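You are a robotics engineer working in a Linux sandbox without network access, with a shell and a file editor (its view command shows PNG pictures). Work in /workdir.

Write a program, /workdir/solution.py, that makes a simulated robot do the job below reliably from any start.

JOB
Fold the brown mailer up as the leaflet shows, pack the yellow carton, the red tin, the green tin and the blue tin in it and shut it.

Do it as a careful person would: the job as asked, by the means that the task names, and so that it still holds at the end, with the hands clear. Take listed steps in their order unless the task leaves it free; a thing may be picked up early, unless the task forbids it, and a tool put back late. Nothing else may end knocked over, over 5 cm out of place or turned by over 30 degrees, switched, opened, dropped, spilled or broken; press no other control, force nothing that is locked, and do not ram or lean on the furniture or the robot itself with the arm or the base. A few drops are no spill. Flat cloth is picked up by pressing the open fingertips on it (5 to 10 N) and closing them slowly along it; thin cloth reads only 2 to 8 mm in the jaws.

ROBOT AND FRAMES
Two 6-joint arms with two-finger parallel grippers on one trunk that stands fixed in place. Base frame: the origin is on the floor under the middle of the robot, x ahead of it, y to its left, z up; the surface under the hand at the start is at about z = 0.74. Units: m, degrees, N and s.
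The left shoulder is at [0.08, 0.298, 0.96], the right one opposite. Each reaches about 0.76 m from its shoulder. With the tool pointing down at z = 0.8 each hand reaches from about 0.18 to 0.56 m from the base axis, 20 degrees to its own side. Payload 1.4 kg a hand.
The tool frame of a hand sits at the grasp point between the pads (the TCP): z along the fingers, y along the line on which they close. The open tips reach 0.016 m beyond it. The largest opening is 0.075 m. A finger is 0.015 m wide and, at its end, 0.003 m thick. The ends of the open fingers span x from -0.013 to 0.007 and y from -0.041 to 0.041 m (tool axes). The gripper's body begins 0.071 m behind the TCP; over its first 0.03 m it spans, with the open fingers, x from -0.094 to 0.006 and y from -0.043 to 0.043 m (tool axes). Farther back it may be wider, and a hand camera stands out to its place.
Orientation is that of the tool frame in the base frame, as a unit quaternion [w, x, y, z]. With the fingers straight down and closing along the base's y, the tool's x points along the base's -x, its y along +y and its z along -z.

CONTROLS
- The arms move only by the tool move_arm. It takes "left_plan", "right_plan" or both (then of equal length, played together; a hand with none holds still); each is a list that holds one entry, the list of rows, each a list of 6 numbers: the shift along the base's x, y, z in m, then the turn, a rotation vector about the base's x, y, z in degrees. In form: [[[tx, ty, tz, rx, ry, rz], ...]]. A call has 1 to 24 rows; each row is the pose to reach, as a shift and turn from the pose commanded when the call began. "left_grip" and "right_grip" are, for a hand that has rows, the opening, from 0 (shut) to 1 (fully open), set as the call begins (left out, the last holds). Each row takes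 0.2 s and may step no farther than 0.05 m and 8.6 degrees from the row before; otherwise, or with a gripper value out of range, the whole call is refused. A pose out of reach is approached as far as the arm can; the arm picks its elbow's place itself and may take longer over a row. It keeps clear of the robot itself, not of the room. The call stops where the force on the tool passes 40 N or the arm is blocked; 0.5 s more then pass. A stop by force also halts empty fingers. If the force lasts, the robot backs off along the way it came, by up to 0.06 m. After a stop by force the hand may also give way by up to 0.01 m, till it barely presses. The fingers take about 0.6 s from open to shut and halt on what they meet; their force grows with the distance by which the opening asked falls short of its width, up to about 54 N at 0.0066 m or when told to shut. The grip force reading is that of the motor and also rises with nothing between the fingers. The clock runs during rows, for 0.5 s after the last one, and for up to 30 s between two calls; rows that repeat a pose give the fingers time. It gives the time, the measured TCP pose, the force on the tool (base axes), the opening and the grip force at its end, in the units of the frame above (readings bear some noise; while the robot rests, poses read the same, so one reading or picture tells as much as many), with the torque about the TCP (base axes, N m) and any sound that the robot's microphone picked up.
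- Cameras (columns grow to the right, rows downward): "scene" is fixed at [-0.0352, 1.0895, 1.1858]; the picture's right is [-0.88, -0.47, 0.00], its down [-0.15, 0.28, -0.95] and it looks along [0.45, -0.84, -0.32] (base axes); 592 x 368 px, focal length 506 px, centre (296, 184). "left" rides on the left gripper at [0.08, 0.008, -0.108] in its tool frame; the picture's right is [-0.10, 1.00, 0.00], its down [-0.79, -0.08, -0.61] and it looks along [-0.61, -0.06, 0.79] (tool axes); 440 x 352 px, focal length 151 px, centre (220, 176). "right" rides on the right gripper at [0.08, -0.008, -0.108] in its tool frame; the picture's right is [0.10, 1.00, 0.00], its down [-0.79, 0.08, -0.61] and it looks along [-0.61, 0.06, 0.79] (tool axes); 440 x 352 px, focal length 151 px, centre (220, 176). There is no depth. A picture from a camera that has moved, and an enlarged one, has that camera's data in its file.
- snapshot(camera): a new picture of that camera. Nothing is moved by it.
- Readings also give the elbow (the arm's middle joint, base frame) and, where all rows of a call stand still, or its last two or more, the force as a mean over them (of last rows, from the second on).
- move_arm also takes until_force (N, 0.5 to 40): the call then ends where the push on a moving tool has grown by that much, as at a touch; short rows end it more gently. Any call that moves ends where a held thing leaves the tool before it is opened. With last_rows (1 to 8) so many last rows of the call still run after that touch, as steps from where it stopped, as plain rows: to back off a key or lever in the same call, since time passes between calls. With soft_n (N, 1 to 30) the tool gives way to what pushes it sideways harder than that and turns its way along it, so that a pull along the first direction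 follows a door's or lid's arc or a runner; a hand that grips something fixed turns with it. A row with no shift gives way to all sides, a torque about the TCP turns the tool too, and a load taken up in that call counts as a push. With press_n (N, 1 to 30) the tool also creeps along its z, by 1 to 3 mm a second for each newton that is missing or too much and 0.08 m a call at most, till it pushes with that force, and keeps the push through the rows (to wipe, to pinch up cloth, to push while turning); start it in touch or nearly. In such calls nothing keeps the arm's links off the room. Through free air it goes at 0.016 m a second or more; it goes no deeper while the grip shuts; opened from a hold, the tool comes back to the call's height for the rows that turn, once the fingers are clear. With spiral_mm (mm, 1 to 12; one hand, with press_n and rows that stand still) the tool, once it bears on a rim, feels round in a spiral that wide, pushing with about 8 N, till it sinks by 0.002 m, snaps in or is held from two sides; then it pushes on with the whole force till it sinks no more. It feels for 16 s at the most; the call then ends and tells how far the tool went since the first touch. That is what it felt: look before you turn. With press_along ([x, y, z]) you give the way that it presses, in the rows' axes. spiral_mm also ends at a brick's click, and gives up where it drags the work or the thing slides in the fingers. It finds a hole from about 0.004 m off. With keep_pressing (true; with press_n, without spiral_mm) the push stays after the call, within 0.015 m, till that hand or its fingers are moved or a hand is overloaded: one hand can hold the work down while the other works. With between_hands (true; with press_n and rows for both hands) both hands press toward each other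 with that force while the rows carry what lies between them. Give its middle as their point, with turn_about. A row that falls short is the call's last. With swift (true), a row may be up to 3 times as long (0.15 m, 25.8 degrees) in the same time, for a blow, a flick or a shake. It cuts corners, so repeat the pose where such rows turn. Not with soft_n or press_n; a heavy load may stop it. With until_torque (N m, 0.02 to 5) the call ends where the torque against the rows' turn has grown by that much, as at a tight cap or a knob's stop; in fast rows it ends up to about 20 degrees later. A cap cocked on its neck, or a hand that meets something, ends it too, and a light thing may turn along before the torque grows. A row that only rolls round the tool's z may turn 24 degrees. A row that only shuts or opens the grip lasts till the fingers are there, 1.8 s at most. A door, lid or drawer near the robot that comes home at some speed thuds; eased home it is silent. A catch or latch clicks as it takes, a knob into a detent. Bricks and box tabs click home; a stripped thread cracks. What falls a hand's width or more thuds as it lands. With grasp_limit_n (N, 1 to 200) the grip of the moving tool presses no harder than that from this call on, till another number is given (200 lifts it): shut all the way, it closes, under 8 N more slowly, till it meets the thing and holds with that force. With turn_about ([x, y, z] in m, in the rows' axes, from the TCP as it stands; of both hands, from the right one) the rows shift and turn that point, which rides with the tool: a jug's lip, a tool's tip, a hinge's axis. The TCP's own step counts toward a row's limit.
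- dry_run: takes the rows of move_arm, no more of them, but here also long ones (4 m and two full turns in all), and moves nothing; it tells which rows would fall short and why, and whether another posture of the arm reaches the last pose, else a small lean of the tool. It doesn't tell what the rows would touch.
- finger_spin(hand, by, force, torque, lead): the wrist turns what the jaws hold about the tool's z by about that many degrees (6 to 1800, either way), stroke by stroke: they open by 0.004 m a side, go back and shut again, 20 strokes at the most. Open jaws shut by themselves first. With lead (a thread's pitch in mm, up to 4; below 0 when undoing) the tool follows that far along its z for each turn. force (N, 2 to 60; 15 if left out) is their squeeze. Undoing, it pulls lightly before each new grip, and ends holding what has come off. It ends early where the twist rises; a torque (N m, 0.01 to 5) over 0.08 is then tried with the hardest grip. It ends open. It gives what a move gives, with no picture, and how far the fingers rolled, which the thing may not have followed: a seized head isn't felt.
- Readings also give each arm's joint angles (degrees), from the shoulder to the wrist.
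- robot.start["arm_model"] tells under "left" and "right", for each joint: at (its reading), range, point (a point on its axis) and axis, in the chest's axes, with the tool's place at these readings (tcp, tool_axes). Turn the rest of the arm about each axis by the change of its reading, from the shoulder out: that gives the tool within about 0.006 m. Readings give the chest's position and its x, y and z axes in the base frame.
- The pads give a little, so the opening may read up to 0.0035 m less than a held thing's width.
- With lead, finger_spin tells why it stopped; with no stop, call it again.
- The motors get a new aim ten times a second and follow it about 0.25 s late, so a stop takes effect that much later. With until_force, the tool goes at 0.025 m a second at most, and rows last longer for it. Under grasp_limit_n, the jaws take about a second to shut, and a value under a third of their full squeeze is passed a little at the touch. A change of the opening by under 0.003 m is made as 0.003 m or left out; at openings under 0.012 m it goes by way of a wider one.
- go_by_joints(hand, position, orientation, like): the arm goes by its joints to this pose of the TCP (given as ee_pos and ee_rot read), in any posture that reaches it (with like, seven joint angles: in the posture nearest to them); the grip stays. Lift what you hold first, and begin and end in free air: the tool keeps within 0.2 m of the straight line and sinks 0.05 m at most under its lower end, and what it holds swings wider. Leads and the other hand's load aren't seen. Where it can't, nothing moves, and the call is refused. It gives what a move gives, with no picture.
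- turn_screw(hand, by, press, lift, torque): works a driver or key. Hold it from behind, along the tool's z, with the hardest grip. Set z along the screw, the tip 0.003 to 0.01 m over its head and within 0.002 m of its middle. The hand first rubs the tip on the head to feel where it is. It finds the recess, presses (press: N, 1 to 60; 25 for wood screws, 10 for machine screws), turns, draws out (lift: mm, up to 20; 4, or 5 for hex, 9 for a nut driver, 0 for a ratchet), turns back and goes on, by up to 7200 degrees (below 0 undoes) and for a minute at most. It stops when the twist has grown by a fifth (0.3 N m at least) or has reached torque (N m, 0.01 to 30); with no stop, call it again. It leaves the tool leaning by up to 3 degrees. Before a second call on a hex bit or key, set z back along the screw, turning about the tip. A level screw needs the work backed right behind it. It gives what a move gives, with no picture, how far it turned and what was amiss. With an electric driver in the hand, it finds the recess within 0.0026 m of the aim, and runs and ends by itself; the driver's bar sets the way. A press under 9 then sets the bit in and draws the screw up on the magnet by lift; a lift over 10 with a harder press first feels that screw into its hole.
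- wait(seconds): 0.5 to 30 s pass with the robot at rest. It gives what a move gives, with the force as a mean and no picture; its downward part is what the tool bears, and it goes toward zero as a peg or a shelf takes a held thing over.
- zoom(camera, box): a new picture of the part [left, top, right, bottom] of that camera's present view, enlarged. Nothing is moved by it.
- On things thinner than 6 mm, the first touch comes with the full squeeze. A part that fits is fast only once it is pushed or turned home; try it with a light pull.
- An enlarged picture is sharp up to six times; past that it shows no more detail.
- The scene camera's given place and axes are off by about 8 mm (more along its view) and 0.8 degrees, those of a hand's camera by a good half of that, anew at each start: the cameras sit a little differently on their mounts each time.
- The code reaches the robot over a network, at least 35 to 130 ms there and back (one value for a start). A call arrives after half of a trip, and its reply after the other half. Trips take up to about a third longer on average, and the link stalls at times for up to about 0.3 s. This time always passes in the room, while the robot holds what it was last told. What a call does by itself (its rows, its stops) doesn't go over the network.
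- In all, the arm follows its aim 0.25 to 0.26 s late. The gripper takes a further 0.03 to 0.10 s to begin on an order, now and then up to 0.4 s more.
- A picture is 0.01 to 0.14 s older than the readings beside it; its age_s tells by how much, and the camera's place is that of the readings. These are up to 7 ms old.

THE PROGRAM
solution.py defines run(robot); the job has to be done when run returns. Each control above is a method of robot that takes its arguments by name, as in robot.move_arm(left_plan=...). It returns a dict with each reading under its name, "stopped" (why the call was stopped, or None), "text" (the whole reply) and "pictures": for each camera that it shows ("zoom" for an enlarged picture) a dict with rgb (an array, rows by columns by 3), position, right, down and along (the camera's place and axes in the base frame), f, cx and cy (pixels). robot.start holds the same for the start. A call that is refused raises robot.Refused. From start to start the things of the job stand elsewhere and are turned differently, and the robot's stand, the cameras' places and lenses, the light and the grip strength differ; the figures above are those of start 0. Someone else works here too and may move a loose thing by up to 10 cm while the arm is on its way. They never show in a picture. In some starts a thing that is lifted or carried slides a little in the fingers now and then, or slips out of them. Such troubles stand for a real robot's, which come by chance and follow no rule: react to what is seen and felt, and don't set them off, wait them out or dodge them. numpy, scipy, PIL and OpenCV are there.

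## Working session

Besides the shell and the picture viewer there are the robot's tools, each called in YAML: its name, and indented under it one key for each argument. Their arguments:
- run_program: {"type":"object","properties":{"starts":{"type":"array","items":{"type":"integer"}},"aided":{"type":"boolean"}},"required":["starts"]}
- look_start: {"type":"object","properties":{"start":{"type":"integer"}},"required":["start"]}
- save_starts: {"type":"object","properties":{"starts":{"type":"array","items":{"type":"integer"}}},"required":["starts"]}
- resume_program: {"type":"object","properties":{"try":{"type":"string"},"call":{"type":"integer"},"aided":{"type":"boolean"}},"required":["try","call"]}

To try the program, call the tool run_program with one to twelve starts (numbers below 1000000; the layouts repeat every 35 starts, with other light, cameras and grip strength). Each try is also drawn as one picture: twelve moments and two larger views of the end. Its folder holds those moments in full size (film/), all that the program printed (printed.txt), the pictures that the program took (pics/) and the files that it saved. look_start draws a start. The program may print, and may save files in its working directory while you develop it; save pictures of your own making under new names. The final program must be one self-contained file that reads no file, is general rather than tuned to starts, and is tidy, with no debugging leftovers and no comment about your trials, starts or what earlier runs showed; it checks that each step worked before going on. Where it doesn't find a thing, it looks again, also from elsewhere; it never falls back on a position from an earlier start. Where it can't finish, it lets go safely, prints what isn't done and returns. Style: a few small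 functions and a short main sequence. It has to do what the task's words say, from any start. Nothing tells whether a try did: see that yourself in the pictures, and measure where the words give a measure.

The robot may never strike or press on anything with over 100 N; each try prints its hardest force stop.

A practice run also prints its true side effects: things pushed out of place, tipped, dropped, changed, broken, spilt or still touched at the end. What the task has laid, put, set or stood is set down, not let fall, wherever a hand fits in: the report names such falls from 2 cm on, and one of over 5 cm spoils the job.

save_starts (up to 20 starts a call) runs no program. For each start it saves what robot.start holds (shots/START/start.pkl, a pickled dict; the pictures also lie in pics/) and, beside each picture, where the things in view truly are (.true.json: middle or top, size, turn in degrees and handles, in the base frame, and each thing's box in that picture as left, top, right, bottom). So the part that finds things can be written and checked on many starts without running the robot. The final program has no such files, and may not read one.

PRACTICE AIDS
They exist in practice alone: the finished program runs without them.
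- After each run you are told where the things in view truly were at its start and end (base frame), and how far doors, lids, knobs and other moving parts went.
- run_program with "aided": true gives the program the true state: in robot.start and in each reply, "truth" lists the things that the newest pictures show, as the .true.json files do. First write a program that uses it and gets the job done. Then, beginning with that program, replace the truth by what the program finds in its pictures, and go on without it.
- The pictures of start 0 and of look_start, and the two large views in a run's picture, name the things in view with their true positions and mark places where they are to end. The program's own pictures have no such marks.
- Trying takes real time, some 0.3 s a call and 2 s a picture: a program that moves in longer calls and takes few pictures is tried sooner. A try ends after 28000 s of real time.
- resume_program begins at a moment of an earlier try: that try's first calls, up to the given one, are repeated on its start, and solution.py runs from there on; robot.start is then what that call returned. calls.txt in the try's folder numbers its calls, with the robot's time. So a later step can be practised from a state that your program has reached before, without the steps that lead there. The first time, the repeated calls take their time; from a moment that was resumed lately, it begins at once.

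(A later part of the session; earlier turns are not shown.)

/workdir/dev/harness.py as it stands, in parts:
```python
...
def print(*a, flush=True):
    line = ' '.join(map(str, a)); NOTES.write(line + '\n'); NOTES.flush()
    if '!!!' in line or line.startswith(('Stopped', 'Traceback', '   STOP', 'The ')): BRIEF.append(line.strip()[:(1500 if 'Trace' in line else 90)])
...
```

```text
truly, at the end (base frame, m): brown mailer middle [0.364, -0.033, 0.741], turned -130.0 degrees; brown mailer left wall top middle [0.428, 0.044, 0.806], turned to 91.9 degrees (shut 90.0, open 0.0); brown mailer left front ear middle [0.4, 0.066, 0.773], turned to 89.6 degrees (shut 90.0, open 0.0); brown mailer left lid wing middle [0.421, 0.036, 0.78], turned to 95.4 degrees (shut 90.0, open 0.0); brown mailer lid middle [0.364, -0.034, 0.804], turned to 90.9 degrees (shut 90.0, open 0.0); brown mailer left outer wall middle [0.43, 0.046, 0.774], turned to 89.6 degrees (shut 90.0, open 0.0); brown mailer left inner wall middle [0.425, 0.041, 0.774], turned to 87.5 degrees (shut 90.0, open 0.0); brown mailer front wall middle [0.314, 0.008, 0.774], turned to 89.3 degrees (shut 90.0, open 0.0); brown mailer right wall top middle [0.3, -0.111, 0.806], turned to 92.4 degrees (shut 90.0, open 0.0); brown mailer tuck flap middle [0.317, 0.005, 0.773], turned to 90.7 degrees (shut 90.0, open 0.0); brown mailer right lid wing middle [0.305, -0.104, 0.78], turned to 90.2 degrees (shut 90.0, open 0.0); brown mailer right outer wall middle [0.298, -0.113, 0.774], turned to 89.6 degrees (shut 90.0, open 0.0); brown mailer right inner wall middle [0.302, -0.108, 0.774], turned to 87.0 degrees (shut 90.0, open 0.0); brown mailer back wall middle [0.413, -0.074, 0.774], turned to 91.2 degrees (shut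 90.0, open 0.0)
truly, parts that move: brown mailer left front ear turns from 90 (shut) to 0 (open) degrees: -0 at the start, -53.9 to 149.9 on the way, 89.6 at the end; brown mailer right front ear turns from 90 (shut) to 0 (open) degrees: -0 at the start, -29.5 to 150.8 on the way, 89.6 at the end; brown mailer right wall top turns from 90 (shut) to 0 (open) degrees: 0 at the start, -0.2 to 99.4 on the way, 92.4 at the end; brown mailer right outer wall turns from 90 (shut) to 0 (open) degrees: 0 at the start, -0.2 to 90.5 on the way, 89.6 at the end; brown mailer left outer wall turns from 90 (shut) to 0 (open) degrees: 0 at the start, -0.2 to 91.4 on the way, 89.6 at the end; brown mailer right inner wall turns from 90 (shut) to 0 (open) degrees: 0 at the start, 0 to 109.3 on the way, 87 at the end; brown mailer left wall top turns from 90 (shut) to 0 (open) degrees: 0 at the start, -0.7 to 98.3 on the way, 91.9 at the end; brown mailer left inner wall turns from 90 (shut) to 0 (open) degrees: 0 at the start, 0 to 110 on the way, 87.5 at the end
end 1201 real 1671 cpu 158

start 36: the program ran to its end; ended at 7 s after 3 calls; force stops 0; side effects: none; picture: runs/091_start36/film.png
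truly, at the start (base frame, m): brown mailer middle [0.426, 0.153, 0.741], turned -103.0 degrees; yellow carton middle [0.611, -0.138, 0.751], turned -60.0 degrees; brown mailer inside top [0.43, 0.152, 0.743], turned -103.0 degrees; red tin middle [0.585, 0.323, 0.75], turned -95.0 degrees; green tin middle [0.581, 0.423, 0.75], turned -136.0 degrees; blue tin middle [0.497, -0.311, 0.75], turned -94.0 degrees; brown mailer front wall middle [0.332, 0.176, 0.741], turned to 0.0 degrees (shut 90.0, open 0.0); brown mailer left front ear middle [0.363, 0.3, 0.741], turned to -0.0 degrees (shut 90.0, open 0.0); brown mailer left outer wall middle [0.457, 0.286, 0.741], turned to 0.0 degrees (shut 90.0, open 0.0); brown mailer left wall top middle [0.465, 0.32, 0.741], turned to 0.0 degrees (shut 90.0, open 0.0); brown mailer back wall middle [0.52, 0.131, 0.741], turned to -0.0 degrees (shut 90.0, open 0.0); brown mailer left inner wall middle [0.474, 0.355, 0.741], turned to 0.0 degrees (shut 90.0, open 0.0); brown mailer left back ear middle [0.548, 0.256, 0.741], turned to 0.0 degrees (shut 90.0, open 0.0); brown mailer right front ear middle [0.303, 0.05, 0.741], turned to -0.0 degrees (shut 90.0, open 0.0); brown mailer right outer wall middle [0.394, 0.021, 0.741], turned to 0.0 degrees (shut 90.0, open 0.0); brown mailer right wall top middle [0.386, -0.014, 0.741], turned to 0.0 degrees (shut 90.0, open 0.0)
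truly, at the end (base frame, m): brown mailer middle [0.426, 0.153, 0.741], turned -103.0 degrees; yellow carton middle [0.611, -0.138, 0.751], turned -60.0 degrees; brown mailer inside top [0.43, 0.152, 0.743], turned -103.0 degrees; red tin middle [0.585, 0.323, 0.75], turned -95.0 degrees; green tin middle [0.581, 0.423, 0.75], turned -136.0 degrees; blue tin middle [0.497, -0.311, 0.75], turned -94.0 degrees; brown mailer left front ear middle [0.363, 0.3, 0.741], turned to -0.0 degrees (shut 90.0, open 0.0); brown mailer front wall middle [0.332, 0.176, 0.741], turned to 0.0 degrees (shut 90.0, open 0.0); brown mailer left outer wall middle [0.457, 0.286, 0.741], turned to 0.0 degrees (shut 90.0, open 0.0); brown mailer left wall top middle [0.465, 0.32, 0.741], turned to 0.0 degrees (shut 90.0, open 0.0); brown mailer left inner wall middle [0.474, 0.355, 0.741], turned to 0.0 degrees (shut 90.0, open 0.0); brown mailer right front ear middle [0.303, 0.05, 0.741], turned to -0.0 degrees (shut 90.0, open 0.0); brown mailer left back ear middle [0.548, 0.256, 0.741], turned to 0.0 degrees (shut 90.0, open 0.0); brown mailer back wall middle [0.52, 0.131, 0.741], turned to -0.0 degrees (shut 90.0, open 0.0); brown mailer right outer wall middle [0.394, 0.021, 0.741], turned to 0.0 degrees (shut 90.0, open 0.0); brown mailer right wall top middle [0.386, -0.014, 0.741], turned to 0.0 degrees (shut 90.0, open 0.0)
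truly, parts that move: brown mailer front wall turns from 90 (shut) to 0 (open) degrees: 0 at the start, 0 to 0 on the way, 0 at the end; brown mailer left front ear turns from 90 (shut) to 0 (open) degrees: -0 at the start, -0 to -0 on the way, -0 at the end; brown mailer left outer wall turns from 90 (shut) to 0 (open) degrees: 0 at the start, 0 to 0 on the way, 0 at the end; brown mailer left wall top turns from 90 (shut) to 0 (open) degrees: 0 at the start, 0 to 0 on the way, 0 at the end; brown mailer back wall turns from 90 (shut) to 0 (open) degrees: -0 at the start, -0 to -0 on the way, -0 at the end; brown mailer left inner wall turns from 90 (shut) to 0 (open) degrees: 0 at the start, 0 to 0 on the way, 0 at the end; brown mailer left back ear turns from 90 (shut) to 0 (open) degrees: 0 at the start, 0 to 0 on the way, 0 at the end; brown mailer right front ear turns from 90 (shut) to 0 (open) degrees: -0 at the start, -0 to -0 on the way, -0 at the end
Traceback (most recent call last):
  File "solution.py", line 2353, in _
    old(cell); mark(cell, f'calibrated leaflet {xyyaw(cell.leaflet)} table {np.array(cell.table) * 1000}')
    ~~~^^^^^^
  File "solution.py", line 1072, in calibrate
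    learnt = learn_arms(cell)
  File "solution.py", line 2275, in _new
    def _new(*a, **k): return f(old, *a, **k)
                              ~^^^^^^^^^^^^^^
  File "solution.py", line 2347, in _
    ok = old(cell); print('   learnt', ok, cell.robot.n, xyyaw(cell.mailer.place), *[f'\n     {a.errors} {(a.eye - a.mount)[:3, 3] * 1000}' for a in cell.arms.values()]); return ok
  File "solution.py", line 1044, in learn_arms
    for q in tour(arm, viewpoints(cell, arm), 9):
             ~~~~^^^^^^^^^^^^^^^^^^^^^^^^^^^^^^^
  File "solution.py", line 957, in tour
    chosen = [joints[np.linalg.norm(joints - arm.q, axis=1).argmin()]]
                     ~~~~~~~~~~~~~~~~~~~~~~~~~~~~~~~~~~~~~~~~~~~~~^^
ValueError: attempt to get argmin of an empty sequence
end 3 real 4 cpu 1

start 37: the program ran to its end; ended at 2158 s after 1261 calls; force stops 1, the hardest at 40 N; side effects: none; picture: runs/091_start37/film.png
truly, at the start (base frame, m): brown mailer middle [0.309, -0.028, 0.741], turned -98.0 degrees; yellow carton middle [0.377, -0.406, 0.751], turned -22.0 degrees; brown mailer inside top [0.313, -0.029, 0.743], turned -98.0 degrees; red tin middle [0.398, 0.273, 0.75], turned -35.0 degrees; green tin middle [0.448, 0.178, 0.75], turned -97.0 degrees; blue tin middle [0.259, -0.339, 0.75], turned -143.0 degrees; brown mailer left outer wall middle [0.328, 0.106, 0.741], turned to 0.0 degrees (shut 90.0, open 0.0); brown mailer left wall top middle [0.334, 0.142, 0.741], turned to 0.0 degrees (shut 90.0, open 0.0); brown mailer left back ear middle [0.422, 0.086, 0.741], turned to 0.0 degrees (shut 90.0, open 0.0); brown mailer left inner wall middle [0.339, 0.177, 0.741], turned to 0.0 degrees (shut 90.0, open 0.0); brown mailer left front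 ear middle [0.233, 0.113, 0.741], turned to -0.0 degrees (shut 90.0, open 0.0); brown mailer back wall middle [0.405, -0.042, 0.741], turned to -0.0 degrees (shut 90.0, open 0.0); brown mailer front wall middle [0.214, -0.014, 0.741], turned to 0.0 degrees (shut 90.0, open 0.0); brown mailer left lid wing middle [0.516, 0.059, 0.741], turned to 0.0 degrees (shut 90.0, open 0.0); brown mailer right wall top middle [0.284, -0.198, 0.741], turned to 0.0 degrees (shut 90.0, open 0.0); brown mailer right outer wall middle [0.289, -0.163, 0.741], turned to 0.0 degrees (shut 90.0, open 0.0)
truly, at the end (base frame, m): brown mailer middle [0.355, -0.028, 0.741], turned -131.0 degrees; brown mailer left wall top middle [0.421, 0.047, 0.806], turned to 92.0 degrees (shut 90.0, open 0.0); brown mailer right wall top middle [0.289, -0.104, 0.806], turned to 92.7 degrees (shut 90.0, open 0.0); brown mailer left front ear middle [0.394, 0.07, 0.773], turned to 89.6 degrees (shut 90.0, open 0.0); brown mailer left lid wing middle [0.415, 0.04, 0.78], turned to 93.7 degrees (shut 90.0, open 0.0); brown mailer right lid wing middle [0.296, -0.097, 0.78], turned to 93.4 degrees (shut 90.0, open 0.0); brown mailer right outer wall middle [0.287, -0.106, 0.774], turned to 89.6 degrees (shut 90.0, open 0.0); brown mailer left outer wall middle [0.423, 0.05, 0.774], turned to 89.6 degrees (shut 90.0, open 0.0); brown mailer right inner wall middle [0.292, -0.101, 0.774], turned to 86.7 degrees (shut 90.0, open 0.0); brown mailer left inner wall middle [0.419, 0.044, 0.774], turned to 87.3 degrees (shut 90.0, open 0.0); brown mailer lid middle [0.355, -0.029, 0.805], turned to 90.7 degrees (shut 90.0, open 0.0); brown mailer back wall middle [0.403, -0.07, 0.774], turned to 91.2 degrees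 (shut 90.0, open 0.0); brown mailer front wall middle [0.307, 0.014, 0.774], turned to 89.3 degrees (shut 90.0, open 0.0); brown mailer tuck flap middle [0.31, 0.011, 0.773], turned to 91.5 degrees (shut 90.0, open 0.0); leaflet middle [0.645, 0.405, 0.873], turned -85.0 degrees
truly, parts that move: brown mailer left outer wall turns from 90 (shut) to 0 (open) degrees: 0 at the start, -0.2 to 90.4 on the way, 89.6 at the end; brown mailer left wall top turns from 90 (shut) to 0 (open) degrees: 0 at the start, -0.6 to 96.6 on the way, 92 at the end; brown mailer left back ear turns from 90 (shut) to 0 (open) degrees: 0 at the start, -27.8 to 150.5 on the way, 89.6 at the end; brown mailer left inner wall turns from 90 (shut) to 0 (open) degrees: 0 at the start, -0.1 to 109 on the way, 87.3 at the end; brown mailer left front ear turns from 90 (shut) to 0 (open) degrees: -0 at the start, -47.5 to 151.8 on the way, 89.6 at the end; brown mailer back wall turns from 90 (shut) to 0 (open) degrees: -0 at the start, -0.3 to 147.4 on the way, 91.2 at the end; brown mailer front wall turns from 90 (shut) to 0 (open) degrees: 0 at the start, 0 to 151.7 on the way, 89.3 at the end; brown mailer left lid wing turns from 90 (shut) to 0 (open) degrees: 0 at the start, 0 to 157.4 on the way, 93.7 at the end
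STOP 251 stopped in row 1 (right hand): the force on the tool passed its limit at 40 N (th
!!! withdraw right Failed('a hand bumped into something')
!!! NOT DONE pry up the front 258
end 1261 real 1602 cpu 157

start 38: the program ran to its end; ended at 2174 s after 1240 calls; force stops 1, the hardest at 40 N; side effects: none; picture: runs/091_start38/film.png
truly, at the start (base frame, m): brown mailer middle [0.409, 0.044, 0.741], turned -102.0 degrees; yellow carton middle [0.407, -0.295, 0.751], turned -52.0 degrees; brown mailer inside top [0.413, 0.043, 0.743], turned -102.0 degrees; red tin middle [0.297, 0.311, 0.75], turned -78.0 degrees; green tin middle [0.39, 0.312, 0.75], turned 101.0 degrees; blue tin middle [0.498, -0.206, 0.75], turned -96.0 degrees; brown mailer left front ear middle [0.342, 0.189, 0.741], turned to -0.0 degrees (shut 90.0, open 0.0); brown mailer right front ear middle [0.289, -0.062, 0.741], turned to -0.0 degrees (shut 90.0, open 0.0); brown mailer left outer wall middle [0.437, 0.177, 0.741], turned to 0.0 degrees (shut 90.0, open 0.0); brown mailer left wall top middle [0.444, 0.212, 0.741], turned to 0.0 degrees (shut 90.0, open 0.0); brown mailer left inner wall middle [0.452, 0.247, 0.741], turned to 0.0 degrees (shut 90.0, open 0.0); brown mailer right outer wall middle [0.381, -0.089, 0.741], turned to 0.0 degrees (shut 90.0, open 0.0); brown mailer right wall top middle [0.373, -0.124, 0.741], turned to 0.0 degrees (shut 90.0, open 0.0); brown mailer right inner wall middle [0.366, -0.159, 0.741], turned to 0.0 degrees (shut 90.0, open 0.0); brown mailer front wall middle [0.315, 0.064, 0.741], turned to 0.0 degrees (shut 90.0, open 0.0); brown mailer left back ear middle [0.529, 0.15, 0.741], turned to 0.0 degrees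 (shut 90.0, open 0.0)
truly, at the end (base frame, m): brown mailer middle [0.344, -0.03, 0.741], turned -129.0 degrees; brown mailer right wall top middle [0.28, -0.108, 0.806], turned to 92.8 degrees (shut 90.0, open 0.0); brown mailer left wall top middle [0.407, 0.047, 0.806], turned to 91.3 degrees (shut 90.0, open 0.0); brown mailer right outer wall middle [0.278, -0.11, 0.774], turned to 89.6 degrees (shut 90.0, open 0.0); brown mailer right inner wall middle [0.282, -0.105, 0.774], turned to 86.6 degrees (shut 90.0, open 0.0); brown mailer right lid wing middle [0.286, -0.1, 0.78], turned to 94.7 degrees (shut 90.0, open 0.0); brown mailer left lid wing middle [0.401, 0.039, 0.78], turned to 94.2 degrees (shut 90.0, open 0.0); brown mailer left outer wall middle [0.409, 0.05, 0.774], turned to 89.6 degrees (shut 90.0, open 0.0); brown mailer left inner wall middle [0.405, 0.044, 0.774], turned to 88.0 degrees (shut 90.0, open 0.0); brown mailer lid middle [0.344, -0.031, 0.804], turned to 90.9 degrees (shut 90.0, open 0.0); brown mailer back wall middle [0.392, -0.071, 0.774], turned to 91.2 degrees (shut 90.0, open 0.0); brown mailer front wall middle [0.294, 0.011, 0.774], turned to 89.2 degrees (shut 90.0, open 0.0); brown mailer tuck flap middle [0.296, 0.009, 0.773], turned to 88.7 degrees (shut 90.0, open 0.0); leaflet middle [0.643, 0.447, 0.873], turned -90.0 degrees
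truly, parts that move: brown mailer left front ear turns from 90 (shut) to 0 (open) degrees: -0 at the start, -34.2 to 150.7 on the way, 89.6 at the end; brown mailer right front ear turns from 90 (shut) to 0 (open) degrees: -0 at the start, -17.3 to 147.6 on the way, 89.6 at the end; brown mailer left outer wall turns from 90 (shut) to 0 (open) degrees: 0 at the start, -0.2 to 91.2 on the way, 89.6 at the end; brown mailer left wall top turns from 90 (shut) to 0 (open) degrees: 0 at the start, -0.3 to 95.6 on the way, 91.3 at the end; brown mailer left inner wall turns from 90 (shut) to 0 (open) degrees: 0 at the start, -0.1 to 107.7 on the way, 88 at the end; brown mailer right outer wall turns from 90 (shut) to 0 (open) degrees: 0 at the start, -0.2 to 90.4 on the way, 89.6 at the end; brown mailer right wall top turns from 90 (shut) to 0 (open) degrees: 0 at the start, -0.4 to 99.3 on the way, 92.8 at the end; brown mailer right inner wall turns from 90 (shut) to 0 (open) degrees: 0 at the start, 0 to 104.5 on the way, 86.6 at the end
!!! NOT DONE pry up the front 249
STOP 261 stopped in row 1 (right hand): the force on the tool passed its limit at 40 N (th
!!! withdraw right Failed('a hand bumped into something')
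!!! NOT DONE pry up the front 268
STOP 1093 stopped in row 3 (left hand): the held thing left the tool; the commanded pose i
end 1240 real 1613 cpu 164

start 39: the program ran to its end; ended at 1873 s after 1042 calls; force stops 0; side effects: sp tails is still touched; picture: runs/091_start39/film.png
truly, at the start (base frame, m): brown mailer middle [0.424, -0.016, 0.741], turned -122.0 degrees; yellow carton middle [0.609, -0.336, 0.751], turned 12.0 degrees; brown mailer inside top [0.428, -0.018, 0.743], turned -122.0 degrees; red tin middle [0.519, 0.417, 0.75], turned 119.0 degrees; green tin middle [0.523, 0.294, 0.75], turned 30.0 degrees; blue tin middle [0.473, -0.329, 0.75], turned 128.0 degrees; brown mailer right wall top middle [0.332, -0.161, 0.741], turned to 0.0 degrees (shut 90.0, open 0.0); brown mailer right outer wall middle [0.351, -0.131, 0.741], turned to 0.0 degrees (shut 90.0, open 0.0); brown mailer right inner wall middle [0.313, -0.191, 0.741], turned to 0.0 degrees (shut 90.0, open 0.0); brown mailer right back ear middle [0.436, -0.176, 0.741], turned to 0.0 degrees (shut 90.0, open 0.0); brown mailer front wall middle [0.343, 0.036, 0.741], turned to 0.0 degrees (shut 90.0, open 0.0); brown mailer left front ear middle [0.413, 0.144, 0.741], turned to -0.0 degrees (shut 90.0, open 0.0); brown mailer right front ear middle [0.275, -0.074, 0.741], turned to -0.0 degrees (shut 90.0, open 0.0); brown mailer back wall middle [0.506, -0.068, 0.741], turned to -0.0 degrees (shut 90.0, open 0.0); brown mailer right lid wing middle [0.525, -0.217, 0.741], turned to 0.0 degrees (shut 90.0, open 0.0); brown mailer left outer wall middle [0.497, 0.099, 0.741], turned to 0.0 degrees (shut 90.0, open 0.0)
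truly, at the end (base frame, m): brown mailer middle [0.38, -0.062, 0.741], turned -92.0 degrees; yellow carton middle [0.369, -0.12, 0.754], turned -3.0 degrees; brown mailer inside top [0.384, -0.062, 0.743], turned -92.0 degrees; red tin middle [0.397, -0.039, 0.753], turned 110.0 degrees; blue tin middle [0.156, -0.336, 1.05], turned 45.0 degrees; brown mailer left lid wing middle [0.451, 0.052, 0.87], turned to 0.1 degrees (shut 90.0, open 0.0); brown mailer left wall top middle [0.384, 0.038, 0.806], turned to 93.0 degrees (shut 90.0, open 0.0); brown mailer left outer wall middle [0.384, 0.042, 0.774], turned to 89.6 degrees (shut 90.0, open 0.0); brown mailer right wall top middle [0.377, -0.162, 0.806], turned to 94.3 degrees (shut 90.0, open 0.0); brown mailer right lid wing middle [0.443, -0.181, 0.87], turned to -1.6 degrees (shut 90.0, open 0.0); brown mailer right inner wall middle [0.377, -0.158, 0.774], turned to 85.1 degrees (shut 90.0, open 0.0); brown mailer tuck flap middle [0.45, -0.064, 0.96], turned to -1.1 degrees (shut 90.0, open 0.0); brown mailer front wall middle [0.316, -0.06, 0.774], turned to 89.2 degrees (shut 90.0, open 0.0); brown mailer lid middle [0.447, -0.064, 0.869], turned to -1.1 degrees (shut 90.0, open 0.0)
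truly, parts that move: brown mailer right wall top turns from 90 (shut) to 0 (open) degrees: 0 at the start, 0 to 99.6 on the way, 94.3 at the end; brown mailer right outer wall turns from 90 (shut) to 0 (open) degrees: 0 at the start, -0.2 to 90.4 on the way, 89.6 at the end; brown mailer right inner wall turns from 90 (shut) to 0 (open) degrees: 0 at the start, -0.1 to 102.7 on the way, 85.1 at the end; brown mailer right back ear turns from 90 (shut) to 0 (open) degrees: 0 at the start, -38.8 to 154.7 on the way, 89.6 at the end; brown mailer front wall turns from 90 (shut) to 0 (open) degrees: 0 at the start, 0 to 150.7 on the way, 89.2 at the end; brown mailer left front ear turns from 90 (shut) to 0 (open) degrees: -0 at the start, -43.7 to 151.7 on the way, 89.6 at the end; brown mailer right front ear turns from 90 (shut) to 0 (open) degrees: -0 at the start, -23 to 150.2 on the way, 89.6 at the end; brown mailer back wall turns from 90 (shut) to 0 (open) degrees: -0 at the start, -0.4 to 150.5 on the way, 89.4 at the end
!!! back_off 1032 Failed('the right hand finds no free way')
!!! lower failed 1034 [  -0.5   -1.  -295.2]
Stopped, as the right hand finds no free way. Not done: packing it, shutting it.
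!!! back_off 1039 Failed('the right hand finds no free way')
The hands could not be brought clear.
end 1042 real 1341 cpu 149

start 40: the program ran to its end; ended at 2332 s after 1303 calls; force stops 4, the hardest at 48 N; side effects: none; picture: runs/091_start40/film.png
truly, at the start (base frame, m): brown mailer middle [0.333, -0.05, 0.741], turned -90.0 degrees; yellow carton middle [0.304, -0.343, 0.751], turned 176.0 degrees; brown mailer inside top [0.337, -0.05, 0.743], turned -90.0 degrees; red tin middle [0.274, 0.276, 0.75], turned 125.0 degrees; green tin middle [0.427, 0.25, 0.75], turned 134.0 degrees; blue tin middle [0.425, -0.421, 0.75], turned -58.0 degrees; brown mailer right outer wall middle [0.332, -0.186, 0.741], turned to 0.0 degrees (shut 90.0, open 0.0); brown mailer left front ear middle [0.239, 0.079, 0.741], turned to -0.0 degrees (shut 90.0, open 0.0); brown mailer right wall top middle [0.332, -0.222, 0.741], turned to 0.0 degrees (shut 90.0, open 0.0); brown mailer left outer wall middle [0.334, 0.086, 0.741], turned to 0.0 degrees (shut 90.0, open 0.0); brown mailer right back ear middle [0.427, -0.18, 0.741], turned to 0.0 degrees (shut 90.0, open 0.0); brown mailer right inner wall middle [0.332, -0.257, 0.741], turned to 0.0 degrees (shut 90.0, open 0.0); brown mailer left wall top middle [0.335, 0.122, 0.741], turned to 0.0 degrees (shut 90.0, open 0.0); brown mailer front wall middle [0.237, -0.049, 0.741], turned to 0.0 degrees (shut 90.0, open 0.0); brown mailer right front ear middle [0.237, -0.178, 0.741], turned to -0.0 degrees (shut 90.0, open 0.0); brown mailer left inner wall middle [0.335, 0.157, 0.741], turned to 0.0 degrees (shut 90.0, open 0.0)
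truly, at the end (base frame, m): brown mailer middle [0.35, -0.031, 0.741], turned -132.0 degrees; brown mailer right wall top middle [0.282, -0.105, 0.806], turned to 92.2 degrees (shut 90.0, open 0.0); brown mailer left wall top middle [0.417, 0.043, 0.807], turned to 88.6 degrees (shut 90.0, open 0.0); brown mailer right lid wing middle [0.289, -0.098, 0.78], turned to 93.9 degrees (shut 90.0, open 0.0); brown mailer right outer wall middle [0.28, -0.108, 0.774], turned to 89.6 degrees (shut 90.0, open 0.0); brown mailer right inner wall middle [0.285, -0.103, 0.774], turned to 87.1 degrees (shut 90.0, open 0.0); brown mailer left front ear middle [0.39, 0.067, 0.773], turned to 89.6 degrees (shut 90.0, open 0.0); brown mailer left lid wing middle [0.41, 0.036, 0.78], turned to 94.1 degrees (shut 90.0, open 0.0); brown mailer left outer wall middle [0.419, 0.046, 0.774], turned to 89.6 degrees (shut 90.0, open 0.0); brown mailer left inner wall middle [0.414, 0.04, 0.775], turned to 90.8 degrees (shut 90.0, open 0.0); brown mailer lid middle [0.35, -0.031, 0.804], turned to 90.9 degrees (shut 90.0, open 0.0); brown mailer back wall middle [0.397, -0.074, 0.774], turned to 91.2 degrees (shut 90.0, open 0.0); brown mailer front wall middle [0.302, 0.012, 0.774], turned to 89.2 degrees (shut 90.0, open 0.0); brown mailer tuck flap middle [0.304, 0.01, 0.773], turned to 88.7 degrees (shut 90.0, open 0.0); leaflet middle [0.635, 0.377, 0.873], turned -91.0 degrees
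truly, parts that move: brown mailer right outer wall turns from 90 (shut) to 0 (open) degrees: 0 at the start, -0.2 to 90.4 on the way, 89.6 at the end; brown mailer left front ear turns from 90 (shut) to 0 (open) degrees: -0 at the start, -42 to 150.8 on the way, 89.6 at the end; brown mailer right wall top turns from 90 (shut) to 0 (open) degrees: 0 at the start, -0.1 to 99.4 on the way, 92.2 at the end; brown mailer left outer wall turns from 90 (shut) to 0 (open) degrees: 0 at the start, -0.2 to 91 on the way, 89.6 at the end; brown mailer right back ear turns from 90 (shut) to 0 (open) degrees: 0 at the start, -35.6 to 152.2 on the way, 89.6 at the end; brown mailer right inner wall turns from 90 (shut) to 0 (open) degrees: 0 at the start, -0.1 to 111.3 on the way, 87.1 at the end; brown mailer left wall top turns from 90 (shut) to 0 (open) degrees: 0 at the start, -0.7 to 91.6 on the way, 88.6 at the end; brown mailer front wall turns from 90 (shut) to 0 (open) degrees: 0 at the start, 0 to 150.2 on the way, 89.2 at the end
STOP 262 stopped in row 3 (right hand): the force on the tool passed its limit at 40 N (th
!!! withdraw right Failed('a hand bumped into something')
!!! NOT DONE pry up the front 269
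STOP 547 stopped in row 3 (right hand): the force on the tool passed its limit at 48 N (th
!!! withdraw right Failed('a hand bumped into something')
!!! NOT DONE pry up the right inner 554
!!! withdraw left Failed('the left hand finds no free way')
!!! NOT DONE crimp the tuck 1143
end 1303 real 1710 cpu 166

start 41: the program ran to its end; ended at 1379 s after 761 calls; force stops 0; side effects: none; picture: runs/091_start41/film.png
truly, at the start (base frame, m): brown mailer middle [0.442, -0.016, 0.741], turned -81.0 degrees; yellow carton middle [0.637, -0.343, 0.751], turned -27.0 degrees; brown mailer inside top [0.446, -0.015, 0.743], turned -81.0 degrees; red tin middle [0.516, 0.26, 0.75], turned 91.0 degrees; green tin middle [0.558, 0.176, 0.75], turned -49.0 degrees; blue tin middle [0.351, -0.37, 0.75], turned 139.0 degrees; brown mailer left front ear middle [0.327, 0.096, 0.741], turned to -0.0 degrees (shut 90.0, open 0.0); brown mailer left outer wall middle [0.42, 0.118, 0.741], turned to 0.0 degrees (shut 90.0, open 0.0); brown mailer left wall top middle [0.414, 0.154, 0.741], turned to 0.0 degrees (shut 90.0, open 0.0); brown mailer front wall middle [0.347, -0.032, 0.741], turned to 0.0 degrees (shut 90.0, open 0.0); brown mailer left inner wall middle [0.408, 0.188, 0.741], turned to 0.0 degrees (shut 90.0, open 0.0); brown mailer right front ear middle [0.369, -0.158, 0.741], turned to -0.0 degrees (shut 90.0, open 0.0); brown mailer left back ear middle [0.515, 0.126, 0.741], turned to 0.0 degrees (shut 90.0, open 0.0); brown mailer right outer wall middle [0.464, -0.15, 0.741], turned to 0.0 degrees (shut 90.0, open 0.0); brown mailer right wall top middle [0.47, -0.186, 0.741], turned to 0.0 degrees (shut 90.0, open 0.0); brown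 mailer back wall middle [0.537, 0.0, 0.741], turned to -0.0 degrees (shut 90.0, open 0.0)
truly, at the end (base frame, m): brown mailer middle [0.381, -0.188, 0.742], turned -81.0 degrees; yellow carton middle [0.466, -0.556, 0.751], turned 1.0 degrees; brown mailer inside top [0.385, -0.187, 0.743], turned -81.0 degrees; red tin middle [0.516, 0.26, 0.75], turned 91.0 degrees; green tin middle [0.558, 0.176, 0.75], turned -49.0 degrees; blue tin middle [0.348, -0.518, 0.75], turned 143.0 degrees; brown mailer right front ear middle [0.362, -0.291, 0.773], turned to 91.0 degrees (shut 90.0, open 0.0); brown mailer right lid wing middle [0.479, -0.29, 0.869], turned to -2.3 degrees (shut 90.0, open 0.0); brown mailer right inner wall middle [0.413, -0.391, 0.749], turned to 14.5 degrees (shut 90.0, open 0.0); brown mailer right wall top middle [0.407, -0.357, 0.742], turned to -0.4 degrees (shut 90.0, open 0.0); brown mailer right outer wall middle [0.402, -0.322, 0.742], turned to 0.1 degrees (shut 90.0, open 0.0); brown mailer right back ear middle [0.435, -0.28, 0.776], turned to 91.2 degrees (shut 90.0, open 0.0); brown mailer front wall middle [0.318, -0.197, 0.774], turned to 90.3 degrees (shut 90.0, open 0.0); brown mailer tuck flap middle [0.473, -0.173, 0.958], turned to -0.2 degrees (shut 90.0, open 0.0); brown mailer lid middle [0.46, -0.175, 0.868], turned to -1.6 degrees (shut 90.0, open 0.0); brown mailer back wall middle [0.448, -0.177, 0.774], turned to 83.6 degrees (shut 90.0, open 0.0)
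truly, parts that move: brown mailer left front ear turns from 90 (shut) to 0 (open) degrees: -0 at the start, -40.9 to 150.6 on the way, 89.4 at the end; brown mailer left outer wall turns from 90 (shut) to 0 (open) degrees: 0 at the start, -0.2 to 0.2 on the way, 0 at the end; brown mailer left wall top turns from 90 (shut) to 0 (open) degrees: 0 at the start, -0.5 to 11.7 on the way, 0.4 at the end; brown mailer front wall turns from 90 (shut) to 0 (open) degrees: 0 at the start, 0 to 150 on the way, 90.3 at the end; brown mailer left inner wall turns from 90 (shut) to 0 (open) degrees: 0 at the start, 0 to 45.6 on the way, 19.3 at the end; brown mailer right front ear turns from 90 (shut) to 0 (open) degrees: -0 at the start, -40.9 to 154.8 on the way, 91 at the end; brown mailer left back ear turns from 90 (shut) to 0 (open) degrees: 0 at the start, -22.3 to 153.8 on the way, 91.4 at the end; brown mailer right outer wall turns from 90 (shut) to 0 (open) degrees: 0 at the start, -0.2 to 0.2 on the way, 0.1 at the end
!!! NOT DONE pry up the right wing 221
!!! NOT DONE turn in the right back ear 667
Stopped, as there is no room to raise the left side. Not done: folding the mailer, packing
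!!! back_off 759 Failed('there is no room to raise the left side')
end 761 real 1085 cpu 136
```

```bash
cd /workdir && for s in 13 19 16 35; do echo "#### $s"; awk '/^== .*fold the tuck/{f=1} f' runs/091_start$s/notes.txt | grep -v "approach<take\|take<do\|take<pull" | sed 's/  (real.*//' | cut -c1-170 | head -34; done
```

```text
#### 13
== 1088 fold the tuck left 12/1
   [1122] inspect<do [390.6 -75.3  -1.1] err [-1.4 -0.3 -0.1] n959 s0.003 lid=-0(-2) tuck=61(60) LW=-1(0) RW=-3(-2) RT=90(94)
== 1122 crimp the tuck left 9
   [1127] approach<squeeze_flap [391.  -77.5  -1.6] err [-1.  -2.5 -0.6] n467 s0.007 
   [1152] inspect<do [369.9 -75.1   3.8] err [-2.1 -0.1 -0.2] n1034 s0.004 lid=-0(0) tuck=97(94) LW=-1(0) RW=-3(-2) RT=90(94)
== 1152 fold the left wing left 10/4
   [1198] inspect<do [368.4 -78.9   2.7] err [-1.6  0.1 -0.3] n1072 s0.003 LW=88(92) RW=-4(-2) RI=90(86)
== 1198 fold the right wing right 12/5
   [1242] inspect<do [366.8 -73.3   4.4] err [-2.2 -0.3  0.4] n1012 s0.004 tuck=101(94) LW=88(92) RW=95(91)
== 1242 bring [360. -30. -40.]
   [1265] inspect<bring [359.6 -30.7 -39.3] err [-2.4  0.3 -0.3] n975 s0.004 tuck=98(94) RI=90(86)
== 1265 shut the lid right 10
   [1270] approach<shut_lid [359.6 -30.2 -39.1] err [-2.4  0.8 -0.1] n685 s0.003 tuck=98(94) RI=90(86)
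   [1290] inspect<do [352.3 -29.2 -40.8] err [-4.7 -2.2  0.2] n1041 s0.006 lid=76(75) tuck=81(101) LW=88(92) RW=88(91)
   !!! NOT DONE shut the lid 1290
== 1290 shut the lid left 7
   [1295] approach<shut_lid [352.6 -28.4 -41. ] err [-4.4 -1.4 -0. ] n777 s0.004 tuck=87(101)
   [1316] inspect<do [360.8 -36.1 -41. ] err [-5.2 -2.1  0. ] n1049 s0.007 lid=76(75) tuck=81(101) LW=88(91) RW=88(91) RI=90(86)
   !!! NOT DONE shut the lid 1316
== 1316 shut the lid left 7
   [1321] approach<shut_lid [363.5 -34.2 -41.2] err [-2.5 -0.2 -0.2] n806 s0.003 tuck=87(101)
   [1342] inspect<do [373.2 -42.5 -42. ] err [-1.8 -0.5  0. ] n1016 s0.004 lid=92 tuck=85 LW=88(91) RW=88(91) RI=90(86)
== end 1342 real 1738 waited 1364 cpu 171
#### 19
== 993 fold the tuck left 12/3
   [1033] inspect<do [404.4 -74.1  -1.8] err [2.4 0.9 0.2] n941 s0.003 lid=-1(-3) tuck=63(60) LW=-0(0) LI=90(86) RW=-2(-2)
== 1033 crimp the tuck left 1
   [1038] approach<squeeze_flap [404.7 -74.6  -1.7] err [2.7 0.4 0.3] n400 s0.010 LI=90(86)
   [1064] inspect<do [398.4 -72.3   0.5] err [2.4 2.7 0.5] n957 s0.003 lid=3(2) tuck=96(93) LW=1(0) RW=-1(-2)
== 1064 fold the left wing left 9/4
   [1107] inspect<do [400.8 -73.9  -0.2] err [2.8 1.1 0.8] n986 s0.004 LW=92(93) RW=-2(-2)
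== 1107 fold the right wing right 12/5
   [1153] inspect<do [402.5 -71.9  -0.1] err [1.5 2.1 0.9] n1020 s0.005 LW=93(93) RW=91(92)
== 1153 bring [360. -30. -40.]
   [1178] inspect<bring [367.1 -32.5 -39.3] err [2.1 1.5 0.7] n967 s0.005 
== 1178 shut the lid right 10
   [1183] approach<shut_lid [366.6 -31.3 -39.3] err [1.6 2.7 0.7] n630 s0.004 
   [1205] inspect<do [364.4 -31.  -39.6] err [1.4 2.  0.4] n954 s0.003 lid=77(76) tuck=89(100) LW=93(93) RW=90(92)
   !!! NOT DONE shut the lid 1205
== 1205 shut the lid left 7
   [1210] approach<shut_lid [364.8 -31.1 -39.8] err [1.8 1.9 0.2] n673 s0.004 tuck=85(100)
   [1230] inspect<do [373.5 -37.  -40.2] err [1.5 2.  0.8] n1002 s0.003 lid=77(76) tuck=94(100) LW=93(93) RW=90(92)
   !!! NOT DONE shut the lid 1230
== 1230 shut the lid left 7
   [1235] approach<shut_lid [374.3 -37.6 -40.3] err [2.3 1.4 0.7] n671 s0.003 tuck=94(100)
   [1255] inspect<do [385.5 -45.2 -38.9] err [2.5 0.8 0.1] n967 s0.003 lid=93 tuck=90(92) LW=93(93) RW=90(92)
== end 1255 real 1606 waited 1304 cpu 154
#### 16
== 1102 fold the tuck left 12/2
   [1140] inspect<do [387.1 -84.4  -0.5] err [ -7.9 -10.4  -0.5] n1050 s0.003 lid=-3(-4) tuck=64(61) LW=0(0) RW=-2(-2)
== 1140 crimp the tuck left 9
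   [1145] approach<squeeze_flap [385.5 -81.9  -0.5] err [-9.5 -7.9 -0.5] n382 s0.004 
   [1171] inspect<do [371.8 -85.5   4.6] err [-8.2 -9.5 -1.4] n915 s0.003 lid=-0(0) tuck=92(93) LW=-2(0) RW=-3(-2) RI=90(86)
== 1171 fold the left wing left 11/3
   [1215] inspect<do [369.8 -89.6   3.8] err [-8.2 -9.6 -1.2] n936 s0.004 LW=65(91) RW=-3(-2)
   !!! NOT DONE fold the left wing 1215
== 1215 fold the left wing left 8/4
   [1259] inspect<do [369.9 -89.5   4. ] err [-8.1 -9.5 -1. ] n1076 s0.004 LW=64(93) RW=-2(-2)
   !!! NOT DONE fold the left wing 1259
== 1259 fold the left wing left 7/3
   [1300] inspect<do [370.  -89.1   3.9] err [-8.  -9.1 -1.1] n980 s0.003 LW=89(94) RW=-2(-2)
== 1300 fold the right wing right 12/5
   [1344] inspect<do [369.6 -87.9   4.1] err [-9.4 -8.9 -0.9] n951 s0.004 LW=83(94) RW=95(92)
== 1344 bring [360. -30. -40.]
   [1370] inspect<bring [358.9 -28.2 -38.8] err [-9.1 -9.2 -0.8] n1094 s0.005 LW=83(94)
== 1370 shut the lid right 10
   [1375] approach<shut_lid [359.3 -27.7 -38.5] err [-8.7 -8.7 -0.5] n858 s0.004 LW=83(94) RW=88(92)
   [1395] inspect<do [356.2 -25.2 -39.5] err [-7.8 -9.2 -1.5] n993 s0.003 lid=77(76) tuck=87 LW=83(94) RW=88(92)
   !!! NOT DONE shut the lid 1395
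== 1395 shut the lid left 6
   [1400] approach<shut_lid [356.1 -25.4 -39.5] err [-7.9 -9.4 -1.5] n749 s0.003 tuck=85(100) LW=83(94) RW=88(92)
   [1421] inspect<do [366.6 -32.9 -39.6] err [-8.4 -8.9 -0.6] n1048 s0.003 lid=77(76) tuck=90(100) LW=83(94) RW=80(92)
   !!! NOT DONE shut the lid 1421
== 1421 shut the lid left 6
   [1427] approach<shut_lid [366.3 -33.2 -39.5] err [-8.7 -9.2 -0.5] n726 s0.003 tuck=89(100) LW=83(94) RW=79(92)
   [1448] inspect<do [375.5 -40.  -39.4] err [-7.5 -9.  -0.4] n967 s0.003 lid=79(77) tuck=90 LW=83(94) RW=79(91)
   !!! NOT DONE shut the lid 1448
== 1448 shut the lid left 4
   [1453] approach<shut_lid [375.5 -39.8 -39.2] err [-7.5 -8.8 -0.2] n757 s0.003 tuck=85(100) LW=83(94) RW=79(91)
   [1475] inspect<do [386.6 -50.  -41.5] err [-8.4 -9.  -0.5] n1051 s0.003 lid=77(76) tuck=91(100) LW=83(94) RW=77(91)
   !!! NOT DONE shut the lid 1475
== 1475 bring [360. -70. -40.]
#### 35
== 995 fold the tuck left 12/3
   [1035] inspect<do [398.6 -75.   -4.2] err [-0.4 -2.  -0.2] n912 s0.004 lid=-1(-3) tuck=63(60) LW=-2(0) LI=90(86) RW=-2(-1) RT=90(94)
== 1035 crimp the tuck left -0
   [1040] approach<squeeze_flap [398.8 -74.7  -4.4] err [-0.2 -1.7 -0.4] n455 s0.016 LI=90(86)
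   [1064] inspect<do [391.8 -74.9  -1.4] err [ 0.8 -1.9  0.6] n1082 s0.003 lid=4 tuck=91(91) LW=-0(0) RW=-2(-1) RI=90(86)
== 1064 fold the left wing left 8/5
   [1108] inspect<do [392.3 -76.2  -2. ] err [ 0.3 -1.2 -0. ] n1127 s0.004 LW=96(96) RW=-3(-1)
== 1108 fold the right wing right 12/5
   [1150] inspect<do [393.1 -75.2  -2.1] err [ 0.1 -1.2 -0.1] n1118 s0.006 LW=94(96) RW=92(90)
== 1150 bring [360. -30. -40.]
   [1176] inspect<bring [367.4 -36.2 -39.1] err [-0.6 -1.2 -0.1] n1093 s0.005 
== 1176 shut the lid right 10
   [1181] approach<shut_lid [367.1 -34.8 -38.9] err [-0.9  0.2  0.1] n682 s0.005 tuck=94(91)
   [1201] inspect<do [364.1 -35.1 -39.3] err [ 0.1 -2.1  0.7] n1029 s0.003 lid=92(91) tuck=85(91) LW=94(95) RW=89
== end 1201 real 1671 waited 1332 cpu 158
```

```bash
cd /workdir && python3 - <<'E'
for run,a,b in (('091_start13',1270,1287),('091_start13',1321,1339),('091_start19',1183,1201),('091_start35',1181,1198)):
    print(run)
    for l in open(f'/workdir/runs/{run}/trace.txt'):
        k=int(l.split()[0])
        if a+5<k<b and 'travel' not in l: print(l.rstrip()[:150])
E
```

```text
091_start13
1276 r n9 tip[-12.  -19.8 131.9] miss[ 1.6 -1.1  1.7] F[2.6 1.5 2.6] gap 49.0 lead[ 0.2 -0.2 -0.1  0.2 -0.2  0.6] shove<shut_lid<do
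1277 r n9 tip[-30.5 -19.9 101.2] miss[ 0.6 -0.3  1.6] F[ 0.6 -2.1  4.1] gap 49.3 lead[ 0.2 -0.1  0.1  0.  -0.8  0.9] shove<shut_lid<do
1278 r n6 tip[-36.9 -20.1  80.3] miss[-0.3 -0.  -0.5] F[-0.5 -1.9  4.9] gap 49.3 lead[ 0.1 -0.1  0.4 -0.4 -1.2  1.1] shove<shut_lid<do
1279 r n6 tip[-41.  -19.5  83.9] miss[ 0.2  0.6 -1.5] F[1.2 1.1 0.3] gap 49.3 lead[ 0.1  0.4 -0.5  0.7 -1.1  1.2] shove<shut_lid<do
1280 r n6 tip[-44.5 -19.6  86.5] miss[ 0.3  0.2 -0. ] F[-0.7 -2.2  0.6] gap 52.2 lead[-0.  -0.2 -0.1  0.4 -1.5  0.2] shove<shut_lid<do
1281 r n3 tip[-47.1 -19.8  80.9] miss[ 1.  -0.5  1.7] F[1.9 0.9 2.5] gap 56.3 lead[ 0.1 -0.1 -0.2  0.6 -1.4  0.1] shove<shut_lid<do
1282 r n3 tip[-47.6 -19.7  72.9] miss[ 1.1 -0.5  0.2] F[-1.8 -3.3  3.7] gap 56.3 lead[ 0.1  0.2 -0.1  0.5 -1.8  0.1] shove<shut_lid<do
1283 r n3 tip[-47.7 -20.7  69.6] miss[ 0.3 -1.1 -3.1] F[3.5 2.4 6.7] gap 56.3 lead[ 0.2 -0.1  0.2 -0.1 -0.8  0.2] shut_lid<do<attempt
1285 r n5 tip[-44.9 -21.8 126.1] miss[ 1.5 -2.5 -3.5] F[-0.3  1.3 -3.1] gap 56.3 lead[0. 0. 0. 0. 0. 0.] let_go<shut_lid<do
091_start13
1327 l n4 tip[-37.   19.6  71.2] miss[-0.2 -0.3 -0.1] F[-0.3  1.4  2.5] gap 49.0 lead[-0.1  0.3 -0.4  0.1  0.  -0.1] shove<shut_lid<do
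1328 l n2 tip[-36.3  19.6  71.2] miss[ 0.1 -0.7 -0.2] F[-0.3  0.9  3.9] gap 49.0 lead[-0.   0.4  0.1 -0.9  0.3 -0.2] shove<shut_lid<do
1329 l n2 tip[-36.2  21.4  71.4] miss[ 1.4  0.6 -0. ] F[ 1.6 -3.2 -1.1] gap 49.0 lead[-0.2  0.1  0.4 -1.1 -0.2 -0.4] shove<shut_lid<do
1330 l n2 tip[-35.9  20.3  71.7] miss[ 1.3 -0.8  0.1] F[-0.4  0.4 -2.8] gap 49.0 lead[-0.   0.   0.3 -0.6 -0.2 -0.3] shove<shut_lid<do
1331 l n7 tip[-45.5  18.9  83.2] miss[-3.   1.2  2.8] F[-3.1  2.9  0.2] gap 49.0 lead[-0.  -0.3 -0.3  1.2 -0.4  0.1] shove<shut_lid<do
1332 l n5 tip[-44.   21.1  87.1] miss[1.1 0.5 0.6] F[-5.5  4.5  0.1] gap 52.2 lead[-0.2  0.3 -0.2  0.1 -0.1 -0.1] shove<shut_lid<do
1333 l n3 tip[-46.6  20.2  80.3] miss[ 1.2 -0.9  1.1] F[-2.9  4.6  1.9] gap 56.0 lead[ 0.1  0.3  0.  -0.1  0.  -0.1] shove<shut_lid<do
1334 l n3 tip[-47.5  20.7  72.8] miss[ 1.2 -0.3  0.1] F[-3.7  5.3  1.6] gap 56.0 lead[-0.2  0.3  0.1  0.1 -0.7 -0.3] shove<shut_lid<do
1335 l n3 tip[-50.2  18.3  67.8] miss[-2.  -0.3 -5. ] F[-2.7  3.7  1.9] gap 56.0 lead[-0.1  0.1  0.2  0.  -0.5 -0.3] shut_lid<do<attempt
1337 l n5 tip[-49.6  17.9 126.5] miss[ 0.2 -0.7 -1.3] F[ 4.5 -4.1 -1.7] gap 56.0 lead[0. 0. 0. 0. 0. 0.] let_go<shut_lid<do
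091_start19
1189 r n8 tip[ 16.6   1.6 156.5] miss[2.3 0.1 0.3] F[5.3 0.7 3.6] gap 51.5 lead[-0.   0.  -0.6  0.4 -0.2  0.1] shove<shut_lid<do
1190 r n3 tip[ 11.4   1.6 153.4] miss[0.  2.  0.4] F[5.7 1.8 1.4] gap 48.5 lead[ 0.1 -0.  -0.4  0.7 -0.1  0.7] shove<shut_lid<do
1191 r n9 tip[ -9.8   1.6 131.1] miss[ 4.1 -1.5  0.8] F[3.4 1.9 4.4] gap 48.5 lead[-0.1 -0.  -0.4  0.9 -0.2  0.3] shove<shut_lid<do
1192 r n9 tip[-29.6   0.9 101.7] miss[ 1.8 -0.3  2. ] F[ 0.8 -0.6  4.5] gap 48.5 lead[ 0.1  0.  -0.5  1.5 -0.8  0.9] shove<shut_lid<do
1193 r n6 tip[-37.    0.8  79.7] miss[ 0.1  1.  -1.2] F[-0.5 -3.7  3.2] gap 48.8 lead[ 0.2  0.1 -0.2  1.3 -1.2  1.3] shove<shut_lid<do
1194 r n6 tip[-40.4   0.9  84.8] miss[ 0.7  0.4 -0.7] F[-1.1 -1.4 -1.2] gap 48.5 lead[-0.1 -0.5  0.4  0.7 -1.4  0.8] shove<shut_lid<do
1195 r n5 tip[-44.2   0.6  87.4] miss[0.6 0.2 0.9] F[-0.5 -0.5 -0.8] gap 51.8 lead[-0.3 -0.4 -0.2  1.7 -2.1  0.7] shove<shut_lid<do
1196 r n3 tip[-47.4   0.   81.6] miss[ 0.7 -0.6  2.4] F[-2.1 -1.9  2.2] gap 55.8 lead[-0.1 -0.2 -0.3  2.  -1.8  0.7] shove<shut_lid<do
1197 r n3 tip[-49.   -0.4  71.6] miss[-0.6 -0.  -1.2] F[-0.3  0.1  4. ] gap 55.8 lead[ 0.1  0.2 -0.4  1.8 -1.6  0.7] shove<shut_lid<do
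1198 r n3 tip[-47.7  -1.8  69.4] miss[-0.4 -1.8 -3.3] F[ 0.6  0.8 10.5] gap 55.4 lead[-0.1  0.  -0.2  0.9 -1.1  0.3] shut_lid<do<attempt
1200 r n5 tip[-47.1  -2.2 124.9] miss[ 0.1 -0.7 -4.5] F[-1.2  0.2 -2.6] gap 55.8 lead[0. 0. 0. 0. 0. 0.] let_go<shut_lid<do
091_start35
1187 r n9 tip[ -8.2   1.1 131.9] miss[ 4.9 -2.6  1.6] F[2.8 1.4 2.9] gap 47.6 lead[ 0.4 -0.1  0.4 -0.4  0.9  0.3] shove<shut_lid<do
1188 r n9 tip[-28.3   0.4 102.7] miss[ 2.4 -1.6  3. ] F[ 1.7 -0.9  5.1] gap 47.9 lead[ 0.4  0.2  0.1  0.2 -0.3  0.7] shove<shut_lid<do
1189 r n6 tip[-34.8   0.   82.1] miss[ 1.4 -1.1  1.2] F[-0.1 -0.5  3.9] gap 48.6 lead[ 0.3  0.5 -0.3  0.6 -0.6  0.9] shove<shut_lid<do
1190 r n6 tip[-38.8   0.7  85.9] miss[ 2.  -0.6  0.5] F[2.7 4.5 1.5] gap 48.6 lead[ 0.3  0.5 -0.4  0.7 -0.8  1.2] shove<shut_lid<do
1191 r n6 tip[-45.    0.8  87.4] miss[0.1 0.8 0.9] F[-2.3 -3.6  0.6] gap 51.8 lead[ 0.4  0.2  0.1  0.3 -1.2  1. ] shove<shut_lid<do
1192 r n3 tip[-47.9   0.8  80.4] miss[0.7 0.4 1.2] F[ 0.1 -0.5  3.4] gap 56.0 lead[ 0.4  0.4  0.   0.5 -1.1  0.8] shove<shut_lid<do
1193 r n3 tip[-47.6   0.2  73.7] miss[ 0.9 -0.5  0.9] F[ 0.3 -0.4  5.1] gap 55.6 lead[ 0.3  0.5  0.2  0.4 -1.4  0.6] shove<shut_lid<do
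1194 r n3 tip[-47.2  -1.9  69.8] miss[ 0.  -2.3 -2.9] F[ 0.6 -1.5  6.9] gap 55.6 lead[ 0.2  0.2  0.1  0.1 -0.6  0.3] shut_lid<do<attempt
1196 r n5 tip[-43.9  -2.5 129.6] miss[ 2.1 -2.5 -0.2] F[-0.3  0.9 -3. ] gap 55.6 lead[0. 0. 0. 0. 0. 0.] let_go<shut_lid<do
```

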